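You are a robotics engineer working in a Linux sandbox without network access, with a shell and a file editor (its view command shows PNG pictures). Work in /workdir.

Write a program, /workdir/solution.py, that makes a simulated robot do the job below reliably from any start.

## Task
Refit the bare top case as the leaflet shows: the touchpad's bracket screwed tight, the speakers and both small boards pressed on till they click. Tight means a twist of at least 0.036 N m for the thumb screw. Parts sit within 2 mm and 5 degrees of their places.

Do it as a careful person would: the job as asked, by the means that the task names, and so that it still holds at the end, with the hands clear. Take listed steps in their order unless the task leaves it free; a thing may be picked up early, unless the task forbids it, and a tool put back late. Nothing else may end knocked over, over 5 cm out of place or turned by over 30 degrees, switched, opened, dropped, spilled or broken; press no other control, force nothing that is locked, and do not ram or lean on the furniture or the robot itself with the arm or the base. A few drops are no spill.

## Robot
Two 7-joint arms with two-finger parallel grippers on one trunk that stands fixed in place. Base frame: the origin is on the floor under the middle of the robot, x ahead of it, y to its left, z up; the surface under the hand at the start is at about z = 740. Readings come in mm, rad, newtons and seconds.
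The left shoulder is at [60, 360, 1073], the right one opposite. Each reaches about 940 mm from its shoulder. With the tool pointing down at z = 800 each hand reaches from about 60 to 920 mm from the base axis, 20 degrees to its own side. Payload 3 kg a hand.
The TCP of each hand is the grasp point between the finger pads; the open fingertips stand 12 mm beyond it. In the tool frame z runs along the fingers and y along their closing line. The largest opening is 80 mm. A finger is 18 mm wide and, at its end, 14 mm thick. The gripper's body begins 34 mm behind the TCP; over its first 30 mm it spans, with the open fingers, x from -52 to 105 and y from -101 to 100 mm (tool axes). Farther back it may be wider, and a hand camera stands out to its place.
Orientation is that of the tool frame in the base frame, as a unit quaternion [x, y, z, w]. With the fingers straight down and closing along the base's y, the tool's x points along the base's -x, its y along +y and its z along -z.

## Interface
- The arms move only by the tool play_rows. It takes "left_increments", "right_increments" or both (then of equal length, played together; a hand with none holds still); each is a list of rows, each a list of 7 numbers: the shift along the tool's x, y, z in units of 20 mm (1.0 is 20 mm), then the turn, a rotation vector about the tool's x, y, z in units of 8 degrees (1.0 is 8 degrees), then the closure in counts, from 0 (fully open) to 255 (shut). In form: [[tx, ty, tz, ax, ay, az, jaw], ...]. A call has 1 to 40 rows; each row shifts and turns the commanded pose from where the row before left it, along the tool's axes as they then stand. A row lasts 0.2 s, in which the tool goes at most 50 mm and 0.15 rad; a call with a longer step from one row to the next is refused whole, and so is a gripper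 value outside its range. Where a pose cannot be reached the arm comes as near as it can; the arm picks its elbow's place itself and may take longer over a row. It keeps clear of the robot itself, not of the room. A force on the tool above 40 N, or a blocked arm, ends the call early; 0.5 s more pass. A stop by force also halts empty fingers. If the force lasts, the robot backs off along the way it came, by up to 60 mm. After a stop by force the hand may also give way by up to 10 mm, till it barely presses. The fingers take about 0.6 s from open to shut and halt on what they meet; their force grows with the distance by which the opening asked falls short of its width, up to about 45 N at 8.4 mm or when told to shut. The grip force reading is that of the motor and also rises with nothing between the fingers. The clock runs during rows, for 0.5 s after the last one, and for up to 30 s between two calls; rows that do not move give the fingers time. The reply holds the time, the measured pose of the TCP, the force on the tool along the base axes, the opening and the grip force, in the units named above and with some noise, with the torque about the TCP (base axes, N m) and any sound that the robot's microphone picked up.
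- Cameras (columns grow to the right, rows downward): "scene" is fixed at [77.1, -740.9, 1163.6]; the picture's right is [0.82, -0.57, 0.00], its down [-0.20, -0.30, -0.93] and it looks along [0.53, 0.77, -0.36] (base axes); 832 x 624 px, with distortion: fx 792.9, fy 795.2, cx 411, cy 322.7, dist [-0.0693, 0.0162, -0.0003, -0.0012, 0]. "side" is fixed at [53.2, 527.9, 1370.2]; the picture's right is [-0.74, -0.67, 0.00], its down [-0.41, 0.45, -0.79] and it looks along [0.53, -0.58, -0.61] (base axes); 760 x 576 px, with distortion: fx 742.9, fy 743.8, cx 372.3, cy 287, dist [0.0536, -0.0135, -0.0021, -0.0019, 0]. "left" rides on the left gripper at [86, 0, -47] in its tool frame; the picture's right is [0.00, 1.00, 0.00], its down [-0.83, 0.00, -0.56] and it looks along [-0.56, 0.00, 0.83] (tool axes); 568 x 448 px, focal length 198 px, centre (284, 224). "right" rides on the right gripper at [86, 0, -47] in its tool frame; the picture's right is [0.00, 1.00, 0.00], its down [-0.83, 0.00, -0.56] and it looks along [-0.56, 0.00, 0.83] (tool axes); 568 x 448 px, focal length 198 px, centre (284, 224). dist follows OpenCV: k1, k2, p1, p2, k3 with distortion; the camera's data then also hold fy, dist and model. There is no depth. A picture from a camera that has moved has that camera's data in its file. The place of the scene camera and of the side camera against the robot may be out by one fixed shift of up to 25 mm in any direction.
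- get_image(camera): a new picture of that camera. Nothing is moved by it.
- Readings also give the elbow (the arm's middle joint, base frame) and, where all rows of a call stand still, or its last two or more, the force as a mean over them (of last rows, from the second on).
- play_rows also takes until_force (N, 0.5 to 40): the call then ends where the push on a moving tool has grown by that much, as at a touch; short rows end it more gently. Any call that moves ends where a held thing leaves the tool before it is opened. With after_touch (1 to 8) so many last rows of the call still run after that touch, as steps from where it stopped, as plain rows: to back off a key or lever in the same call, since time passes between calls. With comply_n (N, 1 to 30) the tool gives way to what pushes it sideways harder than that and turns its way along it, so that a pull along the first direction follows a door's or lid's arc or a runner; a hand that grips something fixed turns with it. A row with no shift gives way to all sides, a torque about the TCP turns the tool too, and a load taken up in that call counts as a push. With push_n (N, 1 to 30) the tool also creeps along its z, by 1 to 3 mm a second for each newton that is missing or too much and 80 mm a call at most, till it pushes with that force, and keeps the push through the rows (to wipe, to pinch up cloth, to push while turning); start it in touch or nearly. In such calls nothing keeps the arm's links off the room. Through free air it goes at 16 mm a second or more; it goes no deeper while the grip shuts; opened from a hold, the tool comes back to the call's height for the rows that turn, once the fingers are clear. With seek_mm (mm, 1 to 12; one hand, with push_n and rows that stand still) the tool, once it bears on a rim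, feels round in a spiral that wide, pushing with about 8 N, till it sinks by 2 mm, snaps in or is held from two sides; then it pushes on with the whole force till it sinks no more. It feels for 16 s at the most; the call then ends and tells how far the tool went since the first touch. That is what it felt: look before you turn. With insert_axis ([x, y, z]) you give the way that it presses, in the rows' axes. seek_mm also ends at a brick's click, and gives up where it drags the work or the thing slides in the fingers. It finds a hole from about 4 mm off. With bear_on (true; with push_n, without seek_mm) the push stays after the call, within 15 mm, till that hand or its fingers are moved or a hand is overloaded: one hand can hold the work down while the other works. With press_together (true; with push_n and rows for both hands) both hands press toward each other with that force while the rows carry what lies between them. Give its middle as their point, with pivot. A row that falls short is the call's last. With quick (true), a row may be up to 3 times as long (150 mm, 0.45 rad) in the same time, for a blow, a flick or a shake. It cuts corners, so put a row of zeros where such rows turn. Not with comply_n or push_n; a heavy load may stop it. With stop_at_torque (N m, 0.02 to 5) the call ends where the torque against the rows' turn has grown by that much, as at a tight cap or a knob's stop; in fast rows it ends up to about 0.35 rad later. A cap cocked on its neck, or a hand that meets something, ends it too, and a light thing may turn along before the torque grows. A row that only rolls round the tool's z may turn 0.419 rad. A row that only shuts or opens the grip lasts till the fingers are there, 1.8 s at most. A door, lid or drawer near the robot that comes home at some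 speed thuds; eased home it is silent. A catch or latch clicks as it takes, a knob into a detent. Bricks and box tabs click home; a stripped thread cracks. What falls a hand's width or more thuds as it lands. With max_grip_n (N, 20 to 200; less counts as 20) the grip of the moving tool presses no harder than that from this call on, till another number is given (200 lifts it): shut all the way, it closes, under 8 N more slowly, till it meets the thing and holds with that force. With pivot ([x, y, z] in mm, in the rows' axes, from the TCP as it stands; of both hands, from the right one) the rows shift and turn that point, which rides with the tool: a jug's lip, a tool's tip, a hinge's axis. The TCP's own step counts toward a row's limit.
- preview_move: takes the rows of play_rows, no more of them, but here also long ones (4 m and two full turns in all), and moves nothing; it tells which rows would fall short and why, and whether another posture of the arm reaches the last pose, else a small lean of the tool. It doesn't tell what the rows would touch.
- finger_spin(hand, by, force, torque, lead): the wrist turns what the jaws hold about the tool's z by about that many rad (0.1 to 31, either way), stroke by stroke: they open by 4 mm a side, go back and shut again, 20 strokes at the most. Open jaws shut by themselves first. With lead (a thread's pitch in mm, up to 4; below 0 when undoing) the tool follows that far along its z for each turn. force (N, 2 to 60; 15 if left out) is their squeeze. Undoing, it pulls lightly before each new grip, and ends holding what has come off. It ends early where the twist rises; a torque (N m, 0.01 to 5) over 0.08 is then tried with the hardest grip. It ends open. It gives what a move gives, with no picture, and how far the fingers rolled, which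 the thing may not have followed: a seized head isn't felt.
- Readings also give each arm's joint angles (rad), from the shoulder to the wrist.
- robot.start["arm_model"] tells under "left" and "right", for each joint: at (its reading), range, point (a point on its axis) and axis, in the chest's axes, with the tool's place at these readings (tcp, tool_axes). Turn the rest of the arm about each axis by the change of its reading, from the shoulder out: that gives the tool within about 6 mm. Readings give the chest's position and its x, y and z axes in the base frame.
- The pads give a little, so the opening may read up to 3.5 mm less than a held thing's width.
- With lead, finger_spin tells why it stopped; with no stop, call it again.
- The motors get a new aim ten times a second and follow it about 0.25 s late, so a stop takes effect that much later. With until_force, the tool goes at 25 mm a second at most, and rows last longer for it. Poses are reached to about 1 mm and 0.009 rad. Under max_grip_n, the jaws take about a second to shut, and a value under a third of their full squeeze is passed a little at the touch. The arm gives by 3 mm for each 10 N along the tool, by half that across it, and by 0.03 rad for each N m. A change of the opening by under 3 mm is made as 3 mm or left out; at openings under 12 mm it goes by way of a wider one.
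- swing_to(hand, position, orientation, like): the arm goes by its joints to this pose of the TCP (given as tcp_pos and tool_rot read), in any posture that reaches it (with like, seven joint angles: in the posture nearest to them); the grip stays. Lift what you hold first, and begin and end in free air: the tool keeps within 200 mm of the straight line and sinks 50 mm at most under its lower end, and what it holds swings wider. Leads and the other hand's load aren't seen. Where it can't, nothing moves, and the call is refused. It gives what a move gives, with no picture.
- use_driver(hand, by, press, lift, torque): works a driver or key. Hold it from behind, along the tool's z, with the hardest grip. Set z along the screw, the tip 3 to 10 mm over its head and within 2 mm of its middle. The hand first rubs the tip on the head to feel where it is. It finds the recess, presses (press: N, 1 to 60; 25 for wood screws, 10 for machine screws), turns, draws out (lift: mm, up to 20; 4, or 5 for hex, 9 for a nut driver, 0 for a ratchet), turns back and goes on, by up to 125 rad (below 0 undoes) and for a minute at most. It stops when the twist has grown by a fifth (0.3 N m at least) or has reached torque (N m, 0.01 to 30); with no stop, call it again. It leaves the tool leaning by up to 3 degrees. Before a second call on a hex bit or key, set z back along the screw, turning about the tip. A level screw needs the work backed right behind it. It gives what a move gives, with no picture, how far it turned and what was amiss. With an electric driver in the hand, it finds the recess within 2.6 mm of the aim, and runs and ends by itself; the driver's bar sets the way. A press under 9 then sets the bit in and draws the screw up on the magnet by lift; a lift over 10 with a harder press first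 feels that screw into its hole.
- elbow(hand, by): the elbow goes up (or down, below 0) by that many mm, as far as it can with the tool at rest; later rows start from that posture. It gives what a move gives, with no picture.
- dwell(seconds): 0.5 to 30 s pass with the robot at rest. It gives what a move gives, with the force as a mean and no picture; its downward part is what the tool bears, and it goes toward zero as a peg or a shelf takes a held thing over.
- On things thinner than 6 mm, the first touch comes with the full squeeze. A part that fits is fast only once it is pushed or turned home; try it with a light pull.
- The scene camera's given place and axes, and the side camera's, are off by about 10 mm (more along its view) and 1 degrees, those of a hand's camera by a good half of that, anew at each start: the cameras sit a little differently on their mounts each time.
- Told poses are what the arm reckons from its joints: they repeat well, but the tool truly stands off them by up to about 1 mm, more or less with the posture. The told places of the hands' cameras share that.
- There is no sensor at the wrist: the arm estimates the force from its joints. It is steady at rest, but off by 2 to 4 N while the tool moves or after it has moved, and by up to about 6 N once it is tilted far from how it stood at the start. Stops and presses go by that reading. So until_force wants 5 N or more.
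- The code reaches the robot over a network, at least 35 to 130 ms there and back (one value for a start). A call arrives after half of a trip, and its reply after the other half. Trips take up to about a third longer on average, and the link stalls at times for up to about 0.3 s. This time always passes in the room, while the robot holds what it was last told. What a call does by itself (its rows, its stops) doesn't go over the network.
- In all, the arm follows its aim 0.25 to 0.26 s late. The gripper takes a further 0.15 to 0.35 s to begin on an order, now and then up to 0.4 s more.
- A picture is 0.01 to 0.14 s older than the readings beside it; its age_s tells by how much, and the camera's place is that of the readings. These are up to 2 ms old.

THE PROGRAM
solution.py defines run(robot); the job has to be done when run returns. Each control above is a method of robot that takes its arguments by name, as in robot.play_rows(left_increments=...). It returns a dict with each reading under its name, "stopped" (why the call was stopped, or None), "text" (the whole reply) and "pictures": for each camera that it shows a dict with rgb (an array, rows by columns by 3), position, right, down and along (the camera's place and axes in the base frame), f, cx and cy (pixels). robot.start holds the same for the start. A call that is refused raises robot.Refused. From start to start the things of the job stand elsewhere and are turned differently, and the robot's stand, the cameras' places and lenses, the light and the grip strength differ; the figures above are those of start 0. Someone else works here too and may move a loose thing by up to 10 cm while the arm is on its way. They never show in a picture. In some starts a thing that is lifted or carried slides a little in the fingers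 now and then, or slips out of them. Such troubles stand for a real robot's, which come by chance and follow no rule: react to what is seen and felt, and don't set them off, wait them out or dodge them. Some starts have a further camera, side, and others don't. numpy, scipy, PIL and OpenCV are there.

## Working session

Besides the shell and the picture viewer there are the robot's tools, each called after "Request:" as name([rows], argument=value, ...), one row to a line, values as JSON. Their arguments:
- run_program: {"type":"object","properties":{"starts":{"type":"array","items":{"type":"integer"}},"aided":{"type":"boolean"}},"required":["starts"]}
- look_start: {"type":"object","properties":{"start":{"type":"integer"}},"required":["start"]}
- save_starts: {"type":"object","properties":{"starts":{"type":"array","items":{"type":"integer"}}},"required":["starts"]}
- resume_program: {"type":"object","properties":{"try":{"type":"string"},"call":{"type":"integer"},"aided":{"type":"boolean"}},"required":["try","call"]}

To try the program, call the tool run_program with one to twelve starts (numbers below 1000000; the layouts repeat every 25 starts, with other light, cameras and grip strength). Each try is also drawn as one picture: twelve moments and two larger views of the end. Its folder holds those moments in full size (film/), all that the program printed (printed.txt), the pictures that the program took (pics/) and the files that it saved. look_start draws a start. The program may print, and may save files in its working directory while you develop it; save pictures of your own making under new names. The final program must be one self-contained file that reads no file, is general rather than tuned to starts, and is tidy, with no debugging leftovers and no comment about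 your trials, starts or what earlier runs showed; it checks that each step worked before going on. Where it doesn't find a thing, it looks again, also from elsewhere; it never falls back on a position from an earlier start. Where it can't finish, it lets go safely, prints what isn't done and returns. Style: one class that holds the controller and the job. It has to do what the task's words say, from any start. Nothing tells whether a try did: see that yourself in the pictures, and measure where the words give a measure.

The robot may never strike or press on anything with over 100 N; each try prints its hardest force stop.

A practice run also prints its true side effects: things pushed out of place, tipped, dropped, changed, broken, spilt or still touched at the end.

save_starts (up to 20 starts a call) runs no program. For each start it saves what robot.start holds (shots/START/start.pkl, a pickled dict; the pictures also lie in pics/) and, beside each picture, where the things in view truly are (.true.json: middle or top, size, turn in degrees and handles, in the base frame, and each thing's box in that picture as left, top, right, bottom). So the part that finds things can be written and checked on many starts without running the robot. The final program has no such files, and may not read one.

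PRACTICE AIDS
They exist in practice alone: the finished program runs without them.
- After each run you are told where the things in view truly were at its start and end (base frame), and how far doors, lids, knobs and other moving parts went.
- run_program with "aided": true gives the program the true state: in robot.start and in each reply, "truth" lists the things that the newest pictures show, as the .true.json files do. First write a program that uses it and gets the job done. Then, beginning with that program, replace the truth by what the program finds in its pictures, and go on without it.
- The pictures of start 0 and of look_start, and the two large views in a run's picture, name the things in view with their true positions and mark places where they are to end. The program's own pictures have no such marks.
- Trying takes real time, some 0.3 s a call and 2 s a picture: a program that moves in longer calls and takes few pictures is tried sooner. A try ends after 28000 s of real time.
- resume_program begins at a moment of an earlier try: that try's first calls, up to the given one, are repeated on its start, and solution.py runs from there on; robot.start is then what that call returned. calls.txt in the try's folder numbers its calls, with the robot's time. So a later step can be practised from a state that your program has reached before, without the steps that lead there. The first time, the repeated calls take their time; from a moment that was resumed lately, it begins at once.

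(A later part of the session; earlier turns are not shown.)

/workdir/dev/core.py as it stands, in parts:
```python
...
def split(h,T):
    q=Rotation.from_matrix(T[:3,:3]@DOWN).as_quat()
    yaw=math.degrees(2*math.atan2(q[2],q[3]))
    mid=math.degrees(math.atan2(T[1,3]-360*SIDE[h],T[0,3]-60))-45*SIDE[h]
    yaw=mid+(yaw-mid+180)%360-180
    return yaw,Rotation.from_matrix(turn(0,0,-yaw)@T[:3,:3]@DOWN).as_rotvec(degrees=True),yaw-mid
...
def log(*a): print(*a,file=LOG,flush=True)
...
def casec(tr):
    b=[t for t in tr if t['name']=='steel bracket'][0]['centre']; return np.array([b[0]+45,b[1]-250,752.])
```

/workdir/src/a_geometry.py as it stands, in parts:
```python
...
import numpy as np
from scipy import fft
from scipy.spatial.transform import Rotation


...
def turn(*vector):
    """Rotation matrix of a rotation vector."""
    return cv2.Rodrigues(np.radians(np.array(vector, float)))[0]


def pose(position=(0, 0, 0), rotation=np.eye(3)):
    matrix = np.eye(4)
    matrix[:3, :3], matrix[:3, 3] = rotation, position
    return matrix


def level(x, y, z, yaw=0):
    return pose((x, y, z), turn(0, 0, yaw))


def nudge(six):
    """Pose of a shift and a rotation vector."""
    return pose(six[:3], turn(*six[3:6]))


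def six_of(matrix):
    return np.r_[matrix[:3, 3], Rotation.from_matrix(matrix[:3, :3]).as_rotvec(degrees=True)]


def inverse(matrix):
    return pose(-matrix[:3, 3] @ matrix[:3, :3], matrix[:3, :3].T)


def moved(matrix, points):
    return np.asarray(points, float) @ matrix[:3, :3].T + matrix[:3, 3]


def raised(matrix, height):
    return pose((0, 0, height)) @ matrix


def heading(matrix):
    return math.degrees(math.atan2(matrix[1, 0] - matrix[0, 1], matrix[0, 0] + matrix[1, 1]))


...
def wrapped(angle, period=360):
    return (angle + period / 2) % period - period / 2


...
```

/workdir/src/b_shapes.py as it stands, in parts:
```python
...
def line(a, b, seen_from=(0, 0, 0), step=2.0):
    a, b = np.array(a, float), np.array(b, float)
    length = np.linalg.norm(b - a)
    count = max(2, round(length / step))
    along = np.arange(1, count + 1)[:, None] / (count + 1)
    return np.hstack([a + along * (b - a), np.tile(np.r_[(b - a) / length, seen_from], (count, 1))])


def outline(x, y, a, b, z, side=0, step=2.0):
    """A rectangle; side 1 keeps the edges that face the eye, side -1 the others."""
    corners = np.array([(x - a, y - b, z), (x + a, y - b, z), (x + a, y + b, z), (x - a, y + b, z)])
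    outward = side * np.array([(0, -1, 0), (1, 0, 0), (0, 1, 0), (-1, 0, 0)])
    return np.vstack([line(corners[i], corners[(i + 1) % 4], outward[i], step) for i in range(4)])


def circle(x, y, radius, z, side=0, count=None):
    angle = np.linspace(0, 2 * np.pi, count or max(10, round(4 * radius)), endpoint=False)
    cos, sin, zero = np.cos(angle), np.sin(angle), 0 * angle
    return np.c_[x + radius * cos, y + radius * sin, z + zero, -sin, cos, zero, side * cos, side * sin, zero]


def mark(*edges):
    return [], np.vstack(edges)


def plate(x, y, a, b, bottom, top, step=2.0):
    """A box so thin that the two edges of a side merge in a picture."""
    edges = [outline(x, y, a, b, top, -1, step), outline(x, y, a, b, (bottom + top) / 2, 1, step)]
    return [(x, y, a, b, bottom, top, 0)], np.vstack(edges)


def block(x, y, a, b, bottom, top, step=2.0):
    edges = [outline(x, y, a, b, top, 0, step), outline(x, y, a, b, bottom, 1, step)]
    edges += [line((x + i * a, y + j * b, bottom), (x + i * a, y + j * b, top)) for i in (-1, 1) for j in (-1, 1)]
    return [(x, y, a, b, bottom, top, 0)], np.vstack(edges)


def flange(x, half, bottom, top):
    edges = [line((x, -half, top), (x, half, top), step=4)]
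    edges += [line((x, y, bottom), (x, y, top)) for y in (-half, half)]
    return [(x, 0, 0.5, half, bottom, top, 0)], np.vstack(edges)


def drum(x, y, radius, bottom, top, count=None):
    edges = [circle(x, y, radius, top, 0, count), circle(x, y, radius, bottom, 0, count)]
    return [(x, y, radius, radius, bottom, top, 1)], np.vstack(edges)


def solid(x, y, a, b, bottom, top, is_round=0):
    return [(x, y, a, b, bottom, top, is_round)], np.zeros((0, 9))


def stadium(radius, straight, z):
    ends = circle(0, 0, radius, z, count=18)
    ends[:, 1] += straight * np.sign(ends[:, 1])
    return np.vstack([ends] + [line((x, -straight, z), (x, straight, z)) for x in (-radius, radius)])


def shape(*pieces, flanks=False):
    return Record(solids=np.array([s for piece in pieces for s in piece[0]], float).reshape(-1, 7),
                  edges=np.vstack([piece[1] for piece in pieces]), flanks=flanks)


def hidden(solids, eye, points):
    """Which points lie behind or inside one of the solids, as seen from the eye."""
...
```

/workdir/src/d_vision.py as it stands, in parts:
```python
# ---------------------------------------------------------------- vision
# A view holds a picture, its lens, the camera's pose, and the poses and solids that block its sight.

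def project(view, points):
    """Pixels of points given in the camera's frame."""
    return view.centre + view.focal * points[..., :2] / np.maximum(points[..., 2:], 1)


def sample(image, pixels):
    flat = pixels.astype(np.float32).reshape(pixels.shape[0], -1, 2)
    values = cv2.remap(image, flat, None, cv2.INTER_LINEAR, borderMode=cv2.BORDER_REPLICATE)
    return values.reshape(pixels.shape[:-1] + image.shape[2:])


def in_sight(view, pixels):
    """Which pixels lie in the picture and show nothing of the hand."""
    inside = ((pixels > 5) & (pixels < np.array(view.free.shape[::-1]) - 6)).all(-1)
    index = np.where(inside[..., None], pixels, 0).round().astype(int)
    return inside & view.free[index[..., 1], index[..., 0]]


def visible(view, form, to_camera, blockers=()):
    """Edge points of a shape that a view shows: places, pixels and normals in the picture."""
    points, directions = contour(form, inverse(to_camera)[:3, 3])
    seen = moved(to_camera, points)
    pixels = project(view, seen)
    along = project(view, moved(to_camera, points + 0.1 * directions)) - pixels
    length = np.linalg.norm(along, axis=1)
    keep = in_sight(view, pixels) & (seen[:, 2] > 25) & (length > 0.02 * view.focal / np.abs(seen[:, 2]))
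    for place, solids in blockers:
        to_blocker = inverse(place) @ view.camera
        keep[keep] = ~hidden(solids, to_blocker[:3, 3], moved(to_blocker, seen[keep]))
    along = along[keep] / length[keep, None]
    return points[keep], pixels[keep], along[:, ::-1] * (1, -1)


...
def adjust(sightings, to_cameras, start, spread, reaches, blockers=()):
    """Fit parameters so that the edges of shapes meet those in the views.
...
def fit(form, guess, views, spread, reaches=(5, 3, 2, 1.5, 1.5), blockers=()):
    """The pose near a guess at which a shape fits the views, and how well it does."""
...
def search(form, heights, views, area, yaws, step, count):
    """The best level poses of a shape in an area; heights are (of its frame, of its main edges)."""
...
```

```bash
cd /workdir/src; python3 - <<'E'
s=open('a_geometry.py').read()
s=s.replace("from scipy import fft\n","from scipy import fft\nfrom scipy.optimize import least_squares\n")
s='"""Refit a laptop\'s top case with two arms, guided by the cameras on their hands."""\n'+s
s=s.replace('''def raised(matrix, height):
    return pose((0, 0, height)) @ matrix
''','''def shifted(matrix, shift):
    return pose(shift) @ matrix


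def raised(matrix, height):
    return shifted(matrix, (0, 0, height))
''')
s=s.rstrip()+'''


def around(matrix, radius):
    """The square area (x from, x to, y from, y to) about a pose."""
    x, y = matrix[:2, 3]
    return x - radius, x + radius, y - radius, y + radius


'''
open('a_geometry.py','w').write(s)
s=open('b_shapes.py').read()
s=s.replace("edges=np.vstack([piece[1] for piece in pieces]), flanks=flanks)","edges=np.vstack([piece[1] for piece in pieces]), flanks=flanks)")
s=s.rstrip()+'''


def clearance(things, points):
    """The least gap between things and each set of points; a gap upward counts double."""
    least = np.full(points.shape[:-2], 40.0)
    for thing in things:
        local = np.moveaxis(moved(inverse(thing.pose), points), -1, 0)
        low, high = local.reshape(3, -1).min(1), local.reshape(3, -1).max(1)
        for x, y, a, b, bottom, top, is_round in thing.form.solids:
            if max(x - a - high[0], low[0] - x - a, y - b - high[1], low[1] - y - b, 2 * (low[2] - top)) < 40:
                dx, dy = np.abs(local[0] - x), np.abs(local[1] - y)
                beside = np.hypot(dx, dy) - a if is_round else np.maximum(dx - a, dy - b)
                above = np.maximum(2 * (local[2] - top), bottom - 6 - local[2])
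                least = np.minimum(least, np.maximum(beside, above).min(-1))
    return least


def cloud(xs, ys, zs):
    return np.stack(np.meshgrid(xs, ys, zs), -1).reshape(-1, 3).astype(float)


def underside(form):
    """Points that cover the bottoms of a shape's solids."""
    return np.vstack([cloud(np.linspace(x - a, x + a, 2 + int(a / 4)), np.linspace(y - b, y + b, 2 + int(b / 4)), [z])
                      for x, y, a, b, z, _, _ in form.solids])


'''
open('b_shapes.py','w').write(s)
E
cat > c_models.py <<'E'
# ---------------------------------------------------------------- the case, the job board and the parts
# The case's frame lies in the middle of its floor, x toward the keyboard. A part's frame lies in the
# middle of its bottom, y along it; a screw's in the middle of its head, z away from the shank.

BOTH = (-1, 1)
BENCH_HEIGHT = 740
BENCH, MAT = -12, -4
WINDOW_X = -50.15
HOLES = [(WINDOW_X + x, y) for y in (54.5, -54.5) for x in (18, -18)]
PINS = [(WINDOW_X, 54.5), (WINDOW_X, -54.5), (46, 78), (46, -78), (-31, 122), (-31, 88), (-31, -84), (-31, -126),
        (-68, 131.7), (-68, 78.3), (-68, -78.3), (-68, -131.7)]

CASE = shape(mark(outline(35.95, 0, 44.03, 131.05, 0.5, step=4), outline(16.48, -1.27, 17.85, 66.9, 0.9, step=3),
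                  outline(66.67, 43.25, 6.5, 9.3, 0.9), outline(WINDOW_X, 0, 22.35, 41.4, 0, 1, 3),
                  outline(0, 0, 93.6, 143.6, 3.7, -1, 5), *[circle(*hole, 3.5, 2.7, -1, 16) for hole in HOLES],
                  *[circle(*hole, 1.25, 2.7, 0, 8) for hole in HOLES]))
GROUND = shape(solid(0, 0, 2000, 2000, -99, BENCH), solid(-37, 0, 167, 390, -99, MAT),
               solid(-83, 0, 10.6, 143.6, -99, 0), solid(32.9, 0, 60.7, 143.6, -99, 0.5),
               *[solid(0, side * 92.5, 93.6, 51.1, -99, 0) for side in BOTH])
FIXTURES = shape(*[solid(side * 91, 0, 3, 144, MAT, 3.7) for side in BOTH],
                 *[solid(0, side * 142.5, 94, 1.5, MAT, 3.7) for side in BOTH],
                 *[solid(i * 88, j * 140, 12, 14, MAT, 3) for i in BOTH for j in BOTH],
                 *[solid(*pin, 1.5, 1.5, 0, 9, 1) for pin in PINS], *[solid(*hole, 3.5, 3.5, 0, 2.7, 1) for hole in HOLES],
                 solid(75, -248, 10, 65, MAT, 8), solid(50, 237, 13, 25, MAT, 4), solid(-45, 250, 17, 36, MAT, 4),
                 solid(-106.7, -225, 14, 9, MAT, 4), solid(-103.3, -325, 14, 9, MAT, 4), solid(120, 330, 14, 43, MAT, 42),
                 solid(0, 750, 400, 300, BENCH, 120), solid(0, -820, 400, 300, BENCH, 60))
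LEAFLET = shape(mark(line((0, -210, 0), (0, 210, 0), step=6),
                     *[line((0, side * 210, 0), (135, side * 210, 265), step=6) for side in BOTH]))
LEAFLET_ROOM, UNSEEN_LEAFLET_ROOM = (
    shape(*[solid(90 + z / 2, 0, 100, half, z, z + 20) for z in range(0, 280, 20)]) for half in (222, 400))

SCREW = shape(drum(0, 0, 4.8, -3.3, 3.3, 28), drum(0, 0, 1.15, -7.7, -3.3, 4), flanks=True)
SCREW_POSES = [(0, 7.7, [0]), (180, 3.4, [0]), (46, 6, range(0, 360, 20)), (90, 5, range(0, 360, 12))]
SCREW_STARTED, SCREW_TIGHT = 10.5, 7.5

# Of each part: the height of its main edges; where along it, from which sides, how wide and how far
# above its bottom the fingers take it; and how far it sinks onto its place from the first possible touch.
TOUCHPAD = Record(
    form=shape(plate(0, 0, 26, 46, 4.2, 5.2, 3), plate(0, 0, 18.05, 36.05, 5.2, 6.3, 3),
               block(0, 18, 6.9, 6.9, 6.3, 15), solid(0, 0, 22, 41, 0, 4)),
    plane=5.5, grips=[18], yaws=(0, 90, 180, 270), width=14, tip=8.5, depth=4.5, symmetric=False, clicks=False)
BRACKET = Record(
    form=shape(plate(0, 0, 27, 60.9, 0, 1.1, 4), *[flange(side * 26.3, 30, 1.1, 6.8) for side in BOTH],
               mark(outline(0, 18, 9.9, 9.9, 1.1), outline(0, -18.1, 2.1, 18.1, 1.1, step=3),
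                    *[circle(x, y, 1.9 if x else 1.6, 1.1) for x in (-18, 0, 18) for y in (-54.45, 54.45)])),
    plane=1, grips=[0, -15, 15], yaws=(90, 270), width=54, tip=2.2, depth=8.5, symmetric=False, clicks=False)
SPEAKER = Record(
    form=shape(block(0, 0, 8.15, 21.55, 0, 9.15), *[solid(0, side * 26.8, 5.4, 5.4, 0, 2.6, 1) for side in BOTH],
               mark(stadium(6, 7.15, 9.15), stadium(3.3, 7.15, 9.15),
                    *[circle(0, side * 26.8, radius, 2.65) for side in BOTH for radius in (1.9, 5.4)])),
    plane=9, grips=[0], yaws=(90, 270), width=16.5, tip=4.4, depth=8, symmetric=True, clicks=True)
POWER_BOARD = Record(
    form=shape(plate(0, 0, 9.05, 22, 0.8, 1.2), block(0, 4.45, 6, 6.5, 1.2, 8.8), plate(0, -7.8, 2.7, 2.7, 2.6, 4.2),
               mark(*[circle(0, side * 17.05, 1.9, 1.2) for side in BOTH])),
    plane=2, grips=[4.45], yaws=(90, 270), width=12, tip=3.2, depth=6.5, symmetric=False, clicks=True)
PORT_BOARD = Record(
    form=shape(plate(0, 0, 12, 26, 0.8, 1.2), block(0, -6.7, 6.35, 7.6, 1.2, 8.2), block(0, 10.95, 7, 3, 1.2, 5),
               mark(*[circle(0, side * 21, 1.9, 1.2) for side in BOTH])),
    plane=2, grips=[-6.7], yaws=(90, 270), width=13, tip=3.2, depth=6.5, symmetric=False, clicks=True)
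BAR = Record(
    form=shape(plate(0, 0, 7.85, 84.8, 0, 1.3, 4), *[flange(side * 7.4, 59.8, 1.3, 7.4) for side in BOTH],
               mark(*[circle(0, side * 77.9, 2.1, 1.3, count=16) for side in BOTH])),
    plane=1, grips=[0, -25, 25, -45, 45], yaws=(90, 270), width=16, tip=2.4, depth=8, symmetric=True, clicks=False)

STEPS_BEFORE_SCREWS = [("touchpad", TOUCHPAD, (WINDOW_X, 0, -3.8)), ("bracket", BRACKET, (WINDOW_X, 0, 2.7))]
STEPS_AFTER_SCREWS = [("left speaker", SPEAKER, (-68, 105, 0.2)), ("right speaker", SPEAKER, (-68, -105, 0.2)),
                      ("power button board", POWER_BOARD, (-31.1, 105, 2)), ("port board", PORT_BOARD, (-31.1, -105, 2)),
                      ("support bar", BAR, (45.95, 0, 1))]


# ---------------------------------------------------------------- the hands

SIDE = {"left": 1, "right": -1}
OTHER = {"left": "right", "right": "left"}
DOWN = np.diag([-1.0, 1, -1])
FINGERTIP = 12.3
CAMERA = pose((86, 0, -47), np.array([[0, -0.8269, -0.5623], [1, 0, 0], [0, -0.5623, 0.8269]]))


def pointing(yaw, lean=0):
    """The tool's rotation: straight down, leant about the closing line, and turned about the vertical."""
    return turn(0, 0, yaw) @ turn(0, lean, 0) @ DOWN


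def hand_points(closed, opened):
    """Points on the hand, in the tool's frame, while the jaws move between two openings."""
    inner, outer = closed / 2, opened / 2 + 14
    pad = np.linspace(inner, outer, math.ceil((outer - inner) / 3) + 1)
    finger = np.vstack([cloud(np.linspace(-9, 9, 7), pad, [FINGERTIP]), cloud((-9, 0, 9), (inner, outer), (7, 0)),
                        cloud((-11, 11), [outer + 5], [-8]), cloud((-12, 12), [outer + 16], [-20])])
    body = cloud((-45, 0, 33), np.linspace(-101, 101, 11), (-36, -95))
    camera = np.vstack([cloud([101], (-16, 16), [-36]), cloud([114], (-16, 16), [-62])])
    return np.vstack([finger, finger * (1, -1, 1), body, camera, circle(0, 0, 90, -115, count=12)[:, :3],
                      circle(0, 0, 100, -200, count=12)[:, :3]])


def hand_outlines(opening):
    """Corners of convex pieces that hide the room from the hand's camera."""
    pieces = [cloud((-33, 33), (-102, 102), (-33, -50))]
    for half, profile in ((10, [(-0.7, 13), (15, 13), (-0.7, -10), (19, -10)]), (12, [(16, -2), (4, -8), (20, -36), (43, -33)])):
        pieces += [[(x, side * (opening / 2 + y), z) for x in (-half, half) for y, z in profile] for side in BOTH]
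    return pieces


def pads(opening):
    """The edges of the finger pads that the hand's camera sees well."""
    edges = []
    for side in BOTH:
        a, b, c = side * (opening / 2 + np.array([0, 9, 14]))
        edges += [line((9.1, a, 9.7), (9.1, c, 9.7), step=0.5), line((9.1, b, -5), (9.1, b, 9.7), step=0.7),
                  line((9.1, c, -3), (9.1, c, 9.7), step=0.7), line((-9.4, a, -5), (-9.4, b, -5), step=0.5)]
    return shape(mark(*edges))


E
python3 - <<'E'
s=open('/workdir/src/d_vision.py').read().strip('\n')
s=s.replace('''def project(view, points):''','''def view_of(picture, position, opening, mount):
    """The view of a hand camera's picture, taken with the TCP at a position."""
    left, _, right = np.linalg.svd(np.c_[picture["right"], picture["down"], picture["along"]])
    rotation = left @ right
    view = Record(image=np.asarray(picture["rgb"], np.float32), focal=picture["f"], opening=opening,
                  centre=np.array([picture["cx"], picture["cy"]]) - 0.5,
                  told=pose(position + rotation @ CAMERA[:3, :3].T @ CAMERA[:3, 3], rotation))
    return mounted(view, mount)


def mounted(view, mount):
    """Give a view the pose of a camera that is off its drawn place by mount."""
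    free = np.ones(view.image.shape[:2], np.uint8)
    for corners in hand_outlines(view.opening):
        pixels = project(view, moved(inverse(CAMERA @ mount), corners))
        cv2.fillConvexPoly(free, cv2.convexHull(pixels.round().astype(np.int32)), 0)
    view.camera, view.free = view.told @ mount, free > 0
    return view


def project(view, points):''')
s=s.replace("# A view holds a picture, its lens, the camera's pose, and the poses and solids that block its sight.","# A view holds a picture, its lens, the camera's pose and the pixels that the hand leaves free.")
s=s.replace('''    for place, solids in blockers:
        to_blocker = inverse(place) @ view.camera
        keep[keep] = ~hidden(solids, to_blocker[:3, 3], moved(to_blocker, seen[keep]))''','''    for thing in blockers:
        to_thing = inverse(thing.pose) @ view.camera
        keep[keep] = ~hidden(thing.form.solids, to_thing[:3, 3], moved(to_thing, seen[keep]))''')
s+='''


def calibrate(views, case):
    """Find a camera's mount from its views of the case, taken from far to near with open jaws."""
    values, spread = np.zeros(12), np.array([8, 8, 8, 1, 1, 1, 20, 20, 1.5, 0.05, 0.05, 2])
    seen = []

    def to_cameras(trial):
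        cases = [inverse(view.told @ nudge(trial[:6])) @ case @ nudge(trial[6:]) for view in views]
        return cases + [inverse(CAMERA @ nudge(trial[:6]))] * len(views)

    def misfit(trial):
        gaps = [six_of(inverse(found) @ expected) * (1, 1, 1, 2, 2, 2) * support ** 2
                for (found, support), expected in zip(seen, to_cameras(trial))]
        return np.concatenate(gaps + [trial / spread])

    for view in views:
        mounted(view, nudge(values[:6]))
        guesses = [case @ nudge(values[6:])]
        for lift in (0,) if seen else (-8, 0, 8):
            yaws = heading(guesses[0]) + np.arange(-2, 3)
            guesses += search(CASE, (guesses[0][2, 3] + lift, 0.5), [view], around(guesses[0], 30), yaws, 2, 1)
        found, support = best_of(fit(CASE, guess, [view], (5, 5, 5, 1, 1, 1), (5, 4, 3, 2, 1.5)) for guess in guesses)
        seen.append((inverse(view.camera) @ found, support))
        values = least_squares(misfit, values, loss="soft_l1").x
    sightings = [(CASE, mounted(view, nudge(values[:6]))) for view in views]
    values, _ = adjust(sightings, to_cameras, values, spread, (3, 2))
    sightings += [(pads(view.opening), Record(**{**vars(view), "free": np.ones_like(view.free)})) for view in views]
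    values, support = adjust(sightings, to_cameras, values, spread, (4, 3, 2, 1.5, 1.5))
    return nudge(values[:6]), case @ nudge(values[6:]), support


def best_of(fits):
    return max(fits, key=lambda found: found[1], default=(None, 0))


def nearest_views(views, position, count=3):
    """The views that show a point best."""
    def distance(view):
        seen = moved(inverse(view.camera), position)
        return np.linalg.norm(seen) + 1000 * (seen[2] < 25 or not in_sight(view, project(view, seen)))
    return sorted(views, key=distance)[:count]


def fit_part(kind, guess, views, blockers=()):
    """Fit a part either way round; it may lie aslant."""
    views = nearest_views(views, guess[:3, 3])
    fits = [fit(kind.form, guess @ level(0, 0, 0, yaw), views, (3, 3, 3, 4, 4, 4), (6, 4, 3, 2, 1.5, 1.5), blockers)
            for yaw in ((0,) if kind.symmetric else (0, 180))]
    return best_of(fits)


def find_parts(kind, views, area, floor):
    """Poses and supports of all that looks like a part in an area, the likeliest first."""
    yaws = range(0, 180 if kind.symmetric else 360, 6)
    guesses = [guess for lift in (-3, 4) for guess in search(kind.form, (floor + lift, kind.plane), views, area, yaws, 1.5, 6)]
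    return sorted((fit_part(kind, guess, views) for guess in guesses), key=lambda found: -found[1])


def dark_spots(views, points):
    """How much each point looks like the middle of a dark thing of a screw head's size."""
    total, weights = 0, 0.2
    for view in views:
        light = np.log(cv2.GaussianBlur(view.image.max(2), (0, 0), 0.7) + 12)
        seen = moved(inverse(view.camera), points).astype(np.float32)
        distance = np.linalg.norm(seen, axis=-1, keepdims=True)
        across = np.cross(seen, np.float32([0, 1, 0]))
        across /= np.linalg.norm(across, axis=-1, keepdims=True)
        upward = np.cross(seen / distance, across)
        core, ring = (np.stack([project(view, seen + radius * (math.cos(angle) * across + math.sin(angle) * upward))
                                for angle in np.arange(count) * 2 * np.pi / count], -2) for radius, count in ((2.5, 5), (9, 10)))
        darkness = np.sort(sample(light, ring))[..., 1:4].mean(-1) - sample(light, core).mean(-1)
        weight = in_sight(view, core).all(-1) * (seen[..., 2] > 25) * np.minimum(220 / distance[..., 0], 1.3) ** 2
        total, weights = total + weight * np.clip(darkness, -0.2, 0.8), weights + weight
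    return total / weights


def edge_picture(view):
    """A view's edges as vectors of up to unit length whose angle is twice that of the edge's normal."""
    dx, dy = (cv2.Sobel(view.image, -1, *order, scale=1 / 8) for order in ((1, 0), (0, 1)))
    doubled = ((dx + 1j * dy) ** 2).mean(2)
    doubled /= np.abs(doubled) + 12 * np.sqrt(np.abs(doubled)) + 1e-6
    return np.dstack([doubled.real, doubled.imag]).astype(np.float32)


def fit_screw(views, position, grounds):
    """The pose of a screw that rests near a position on one of some heights, and how well it fits."""
    shifts, edges = cloud(np.arange(-6, 6.1, 0.6), np.arange(-6, 6.1, 0.6), (-0.4, 0.4)), list(map(edge_picture, views))

    def best_shift(guess):
        total, count = np.zeros(len(shifts)), 1
        for view, edge in zip(views, edges):
            to_camera = inverse(view.camera)
            _, pixels, normals = visible(view, SCREW, to_camera @ guess)
            if len(pixels):
                slide = project(view, moved(to_camera, guess[:3, 3] + shifts)) - project(view, moved(to_camera, guess[:3, 3]))
                doubled = np.c_[normals[:, 0] ** 2 - normals[:, 1] ** 2, 2 * normals.prod(1)]
                total, count = total + (sample(edge, pixels + slide[:, None]) * doubled).sum((1, 2)), count + len(pixels)
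        return shifted(guess, shifts[total.argmax()]), total.max() / count

    fits = []
    for ground in grounds:
        for angle, height, yaws in SCREW_POSES:
            guess, score = best_of(best_shift(level(*position[:2], ground + height, yaw) @ nudge([0, 0, 0, 0, angle, 0]))
                                   for yaw in yaws)
            found, support = fit(SCREW, guess, views, (1, 1, 1, 3, 0.1, 0.1) if angle == 90 else (1, 1, 0.5, 0.1, 0.1, 0.1), [1.5] * 3)
            fits.append((found, score + support / 2))
    return best_of(fits)


'''
open('/workdir/src/d_vision.py','w').write(s)
E
cd ../dev; mv lib.py lib_old.py; cat > lib.py <<'E'
import pickle,glob,json,sys,time,os
for f in ('a_geometry','b_shapes','c_models','d_vision'): exec(open(f'/workdir/src/{f}.py').read())
np.set_printoptions(suppress=True,linewidth=200,precision=2)
def load(f,mount=np.eye(4)):
    d=pickle.load(open(f,'rb')); h=list(d['pictures'])[0]; p=d['pictures'][h]
    v=view_of(p,d['told'][:3,3],d['width'],d.get('mount',mount)); v.hand=h; v.name=f.split('/')[-1][:-4]; v.rgb=p['rgb']; v.truth=d.get('truth'); return v
E
sed -n '/^def things/,/^from scipy/p' lib_old.py | grep -v "^from scipy" >> lib.py
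cat > t11.py <<'E'
from lib import *
cal=pickle.load(open('cal.pkl','rb'))
N={'touchpad':TOUCHPAD,'steel bracket':BRACKET,'speaker':SPEAKER,'power button board':POWER_BOARD,'port board':PORT_BOARD,'keyboard support bar':BAR}
def views(s): return [load(f'/workdir/runs/007_start{s}/{n}_{h}.pkl',nudge(cal[s,h][:6])) for h in('left','right') for n in('S','K0','K1','K3')]
if __name__=='__main__':
  for s in map(int,sys.argv[1:]):
    vs=views(s); C=casec(s); area=(C[0,3]-250,C[0,3]+200,C[1,3]-440,C[1,3]+440); t0=time.time(); o=f'{s}: '
    for n,k in N.items():
        F=find_parts(k,vs,area,752); TT=[t for t in things(s) if t['name']==n]; used=[]
        for t in TT:
            g=[f for f in F if np.linalg.norm(f[0][:2,3]-t['centre'][:2])<8]; used+=g
            o+=f"{n[:4]} {g[0][1]:.2f} d{np.linalg.norm(g[0][0][:2,3]-t['centre'][:2]):.1f} y{wrapped(heading(g[0][0])-t['yaw']-90,180 if k.symmetric else 360):.0f} " if g else f'{n[:4]} MISS '
        o+='/%.2f | '%max([f[1] for f in F if not any(f is u for u in used)]+[0])
    L=[fit(LEAFLET,g,vs,(9,9,1,.1,.1,3),(8,6,4,2,1.5)) for g in search(LEAFLET,(740,0),vs,(C[0,3]+145,C[0,3]+280,C[1,3]-200,C[1,3]+200),range(-20,21),3,8)]; T,sup=best_of(L)
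    print(o,'leaf',moved(inverse(C)@T,(96.5,0,0)).round(),round(heading(T)),round(sup,2),round(time.time()-t0))
E
python3 t11.py 1 4 8 10 & python3 t11.py 11 15 18 21; wait
```

```text
1: touc MISS /0.35 | stee 0.81 d0.4 y-0 /0.35 | spea 0.86 d0.3 y0 spea 0.66 d1.0 y1 /0.42 | powe 0.73 d0.3 y0 /0.53 | port 0.82 d0.7 y0 /0.40 | keyb MISS /0.51 |  leaf [321.   1.  -9.] -8 0.82 8
4: touc 0.84 d2.5 y-1 /0.40 | stee 0.77 d1.0 y-0 /0.40 | spea 0.73 d0.6 y-0 spea 0.88 d1.1 y-0 /0.46 | powe MISS /0.65 | port 0.80 d0.5 y0 /0.45 | keyb MISS /0.46 |  leaf [289.  14. -10.] -8 0.78 8
8: touc 0.64 d2.3 y0 /0.41 | stee 0.73 d0.1 y0 /0.38 | spea 0.70 d0.1 y0 spea 0.92 d0.5 y-0 /0.47 | powe 0.72 d1.2 y-0 /0.62 | port 0.82 d1.2 y-0 /0.42 | keyb MISS /0.46 |  leaf [280. -79. -10.] -2 0.7 8
10: touc 0.81 d0.2 y1 /0.38 | stee 0.86 d0.5 y-0 /0.34 | spea 0.86 d0.4 y-0 spea 0.78 d0.8 y0 /0.47 | powe 0.78 d0.6 y0 /0.58 | port 0.85 d1.0 y0 /0.39 | keyb MISS /0.46 |  leaf [299. 107. -10.] 8 0.83 9
11: touc 0.56 d0.4 y1 /0.42 | stee 0.82 d1.0 y0 /0.34 | spea 0.84 d0.9 y0 spea 0.76 d0.6 y0 /0.49 | powe 0.82 d0.4 y-0 /0.58 | port 0.87 d0.3 y-0 /0.45 | keyb MISS /0.49 |  leaf [288. -54. -10.] -2 0.75 9
15: touc 0.84 d0.1 y-0 /0.44 | stee 0.89 d0.3 y0 /0.37 | spea 0.86 d0.3 y0 spea 0.79 d0.3 y-0 /0.53 | powe 0.86 d0.9 y-0 /0.58 | port 0.86 d0.5 y0 /0.61 | keyb 0.80 d0.4 y0 /0.47 |  leaf [283.  66. -10.] 3 0.8 9
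18: touc 0.73 d0.2 y-0 /0.38 | stee 0.85 d0.2 y-0 /0.37 | spea 0.87 d0.3 y-0 spea 0.76 d0.2 y-0 /0.41 | powe 0.80 d0.7 y-0 /0.55 | port 0.89 d0.8 y0 /0.40 | keyb 0.75 d0.7 y0 /0.48 |  leaf [308.  93.  -9.] -10 0.84 9
21: touc 0.81 d0.7 y0 /0.37 | stee 0.83 d0.6 y0 /0.31 | spea 0.82 d0.3 y0 spea 0.79 d0.4 y0 /0.45 | powe MISS /0.56 | port 0.82 d0.7 y-1 /0.52 | keyb MISS /0.46 |  leaf [275. 127.  -8.] -3 0.87 9
```

```bash
cd /workdir && ls src dev && wc -l src/* dev/* && cat src/a_geometry.py src/b_shapes.py
```

```text
dev:
ba.pkl
ba.py
ba2.pkl
ba2.py
base.py
cal.pkl
core.py
dims.py
e1.py
e2.py
e3.py
e4.py
e5.py
e6.py
e7.py
e8.py
geo.py
ik.py
lib.py
lib_old.py
mk7.py
models.py
mont.py
rect.py
show.py
show2.py
t1.py
t10.py
t11.py
t2.py
t3.py
t4.py
t5.py
t6.py
t7.py
t8.py
t9.py
v1.py

src:
a_geometry.py
b_shapes.py
c_models.py
d_vision.py
    76 src/a_geometry.py
   127 src/b_shapes.py
   114 src/c_models.py
   291 src/d_vision.py
     5 dev/ba.pkl
    56 dev/ba.py
    37 dev/ba2.pkl
    58 dev/ba2.py
    40 dev/base.py
    30 dev/cal.pkl
    75 dev/core.py
    24 dev/dims.py
    28 dev/e1.py
    40 dev/e2.py
    32 dev/e3.py
    76 dev/e4.py
    38 dev/e5.py
    24 dev/e6.py
    61 dev/e7.py
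    22 dev/e8.py
    74 dev/geo.py
    22 dev/ik.py
    32 dev/lib.py
    75 dev/lib_old.py
     5 dev/mk7.py
    19 dev/models.py
    14 dev/mont.py
    11 dev/rect.py
    13 dev/show.py
    24 dev/show2.py
    11 dev/t1.py
    10 dev/t10.py
    15 dev/t11.py
    12 dev/t2.py
    33 dev/t3.py
    18 dev/t4.py
    16 dev/t5.py
    22 dev/t6.py
    36 dev/t7.py
    13 dev/t8.py
    21 dev/t9.py
    14 dev/v1.py
  1764 total
"""Refit a laptop's top case with two arms, guided by the cameras on their hands."""
import math
from types import SimpleNamespace as Record

import cv2
import numpy as np
from scipy import fft
from scipy.optimize import least_squares
from scipy.spatial.transform import Rotation


# ---------------------------------------------------------------- poses (mm, degrees)

def turn(*vector):
    """Rotation matrix of a rotation vector."""
    return cv2.Rodrigues(np.radians(np.array(vector, float)))[0]


def pose(position=(0, 0, 0), rotation=np.eye(3)):
    matrix = np.eye(4)
    matrix[:3, :3], matrix[:3, 3] = rotation, position
    return matrix


def level(x, y, z, yaw=0):
    return pose((x, y, z), turn(0, 0, yaw))


def nudge(six):
    """Pose of a shift and a rotation vector."""
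    return pose(six[:3], turn(*six[3:6]))


def six_of(matrix):
    return np.r_[matrix[:3, 3], Rotation.from_matrix(matrix[:3, :3]).as_rotvec(degrees=True)]


def inverse(matrix):
    return pose(-matrix[:3, 3] @ matrix[:3, :3], matrix[:3, :3].T)


def moved(matrix, points):
    return np.asarray(points, float) @ matrix[:3, :3].T + matrix[:3, 3]


def shifted(matrix, shift):
    return pose(shift) @ matrix


def raised(matrix, height):
    return shifted(matrix, (0, 0, height))


def heading(matrix):
    return math.degrees(math.atan2(matrix[1, 0] - matrix[0, 1], matrix[0, 0] + matrix[1, 1]))


def tilt(matrix):
    return math.degrees(math.acos(np.clip(matrix[2, 2], -1, 1)))


def wrapped(angle, period=360):
    return (angle + period / 2) % period - period / 2


def apart(a, b):
    """Distance of two poses as seen from above."""
    return math.hypot(*(a[:2, 3] - b[:2, 3]))


def around(matrix, radius):
    """The square area (x from, x to, y from, y to) about a pose."""
    x, y = matrix[:2, 3]
    return x - radius, x + radius, y - radius, y + radius



# ---------------------------------------------------------------- shapes
# A shape is a list of solids and of points on its edges. A solid is (x, y, half length, half
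# width, bottom, top, round); an edge point is (place, direction, side it is seen from).

def line(a, b, seen_from=(0, 0, 0), step=2.0):
    a, b = np.array(a, float), np.array(b, float)
    length = np.linalg.norm(b - a)
    count = max(2, round(length / step))
    along = np.arange(1, count + 1)[:, None] / (count + 1)
    return np.hstack([a + along * (b - a), np.tile(np.r_[(b - a) / length, seen_from], (count, 1))])


def outline(x, y, a, b, z, side=0, step=2.0):
    """A rectangle; side 1 keeps the edges that face the eye, side -1 the others."""
    corners = np.array([(x - a, y - b, z), (x + a, y - b, z), (x + a, y + b, z), (x - a, y + b, z)])
    outward = side * np.array([(0, -1, 0), (1, 0, 0), (0, 1, 0), (-1, 0, 0)])
    return np.vstack([line(corners[i], corners[(i + 1) % 4], outward[i], step) for i in range(4)])


def circle(x, y, radius, z, side=0, count=None):
    angle = np.linspace(0, 2 * np.pi, count or max(10, round(4 * radius)), endpoint=False)
    cos, sin, zero = np.cos(angle), np.sin(angle), 0 * angle
    return np.c_[x + radius * cos, y + radius * sin, z + zero, -sin, cos, zero, side * cos, side * sin, zero]


def mark(*edges):
    return [], np.vstack(edges)


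def plate(x, y, a, b, bottom, top, step=2.0):
    """A box so thin that the two edges of a side merge in a picture."""
    edges = [outline(x, y, a, b, top, -1, step), outline(x, y, a, b, (bottom + top) / 2, 1, step)]
    return [(x, y, a, b, bottom, top, 0)], np.vstack(edges)


def block(x, y, a, b, bottom, top, step=2.0):
    edges = [outline(x, y, a, b, top, 0, step), outline(x, y, a, b, bottom, 1, step)]
    edges += [line((x + i * a, y + j * b, bottom), (x + i * a, y + j * b, top)) for i in (-1, 1) for j in (-1, 1)]
    return [(x, y, a, b, bottom, top, 0)], np.vstack(edges)


def flange(x, half, bottom, top):
    edges = [line((x, -half, top), (x, half, top), step=4)]
    edges += [line((x, y, bottom), (x, y, top)) for y in (-half, half)]
    return [(x, 0, 0.5, half, bottom, top, 0)], np.vstack(edges)


def drum(x, y, radius, bottom, top, count=None):
    edges = [circle(x, y, radius, top, 0, count), circle(x, y, radius, bottom, 0, count)]
    return [(x, y, radius, radius, bottom, top, 1)], np.vstack(edges)


def solid(x, y, a, b, bottom, top, is_round=0):
    return [(x, y, a, b, bottom, top, is_round)], np.zeros((0, 9))


def stadium(radius, straight, z):
    ends = circle(0, 0, radius, z, count=18)
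    ends[:, 1] += straight * np.sign(ends[:, 1])
    return np.vstack([ends] + [line((x, -straight, z), (x, straight, z)) for x in (-radius, radius)])


def shape(*pieces, flanks=False):
    return Record(solids=np.array([s for piece in pieces for s in piece[0]], float).reshape(-1, 7),
                  edges=np.vstack([piece[1] for piece in pieces]), flanks=flanks)


def hidden(solids, eye, points):
    """Which points lie behind or inside one of the solids, as seen from the eye."""
    ray = (points - eye)[:, None, :]
    ray = np.where(np.abs(ray) < 1e-6, 1e-6, ray)
    middle = np.c_[solids[:, :2], solids[:, 4:6].mean(1)] - eye
    half = np.c_[solids[:, 2:4], (solids[:, 5] - solids[:, 4]) / 2] - 0.08
    enter = (middle / ray - half / np.abs(ray)).max(2)
    leave = (middle / ray + half / np.abs(ray)).min(2)
    square = (ray[..., :2] ** 2).sum(2)
    nearest = (ray[..., :2] * middle[:, :2]).sum(2) / square
    chord = np.sqrt(np.maximum(nearest ** 2 - ((middle[:, :2] ** 2).sum(1) - half[:, 0] ** 2) / square, 0))
    is_round = solids[:, 6] > 0
    enter = np.where(is_round, np.maximum(enter, nearest - chord), enter)
    leave = np.where(is_round, np.minimum(leave, nearest + chord), leave)
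    return ((enter < leave) & (enter < 1) & (leave > 0)).any(1)


def contour(form, eye):
    """Places and directions of the edge points that an eye sees, in the shape's frame."""
    edges = [form.edges]
    for x, y, radius, _, bottom, top, is_round in form.solids if form.flanks else ():
        distance = math.hypot(eye[0] - x, eye[1] - y)
        if is_round and distance > 2 * radius:
            for sign in (-1, 1):
                angle = math.atan2(eye[1] - y, eye[0] - x) + sign * math.acos(radius / distance)
                at = (x + radius * math.cos(angle), y + radius * math.sin(angle))
                edges.append(line((*at, bottom), (*at, top), step=1))
    edges = np.vstack(edges)
    edges = edges[((eye - edges[:, :3]) * edges[:, 6:]).sum(1) >= 0]
    if len(form.solids):
        edges = edges[~hidden(form.solids, eye, edges[:, :3])]
    return edges[:, :3], edges[:, 3:6]


def clearance(things, points):
    """The least gap between things and each set of points; a gap upward counts double."""
    least = np.full(points.shape[:-2], 40.0)
    for thing in things:
        local = np.moveaxis(moved(inverse(thing.pose), points), -1, 0)
        low, high = local.reshape(3, -1).min(1), local.reshape(3, -1).max(1)
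        for x, y, a, b, bottom, top, is_round in thing.form.solids:
            if max(x - a - high[0], low[0] - x - a, y - b - high[1], low[1] - y - b, 2 * (low[2] - top)) < 40:
                dx, dy = np.abs(local[0] - x), np.abs(local[1] - y)
                beside = np.hypot(dx, dy) - a if is_round else np.maximum(dx - a, dy - b)
                above = np.maximum(2 * (local[2] - top), bottom - 6 - local[2])
                least = np.minimum(least, np.maximum(beside, above).min(-1))
    return least


def cloud(xs, ys, zs):
    return np.stack(np.meshgrid(xs, ys, zs), -1).reshape(-1, 3).astype(float)


def underside(form):
    """Points that cover the bottoms of a shape's solids."""
    return np.vstack([cloud(np.linspace(x - a, x + a, 2 + int(a / 4)), np.linspace(y - b, y + b, 2 + int(b / 4)), [z])
                      for x, y, a, b, z, _, _ in form.solids])
```

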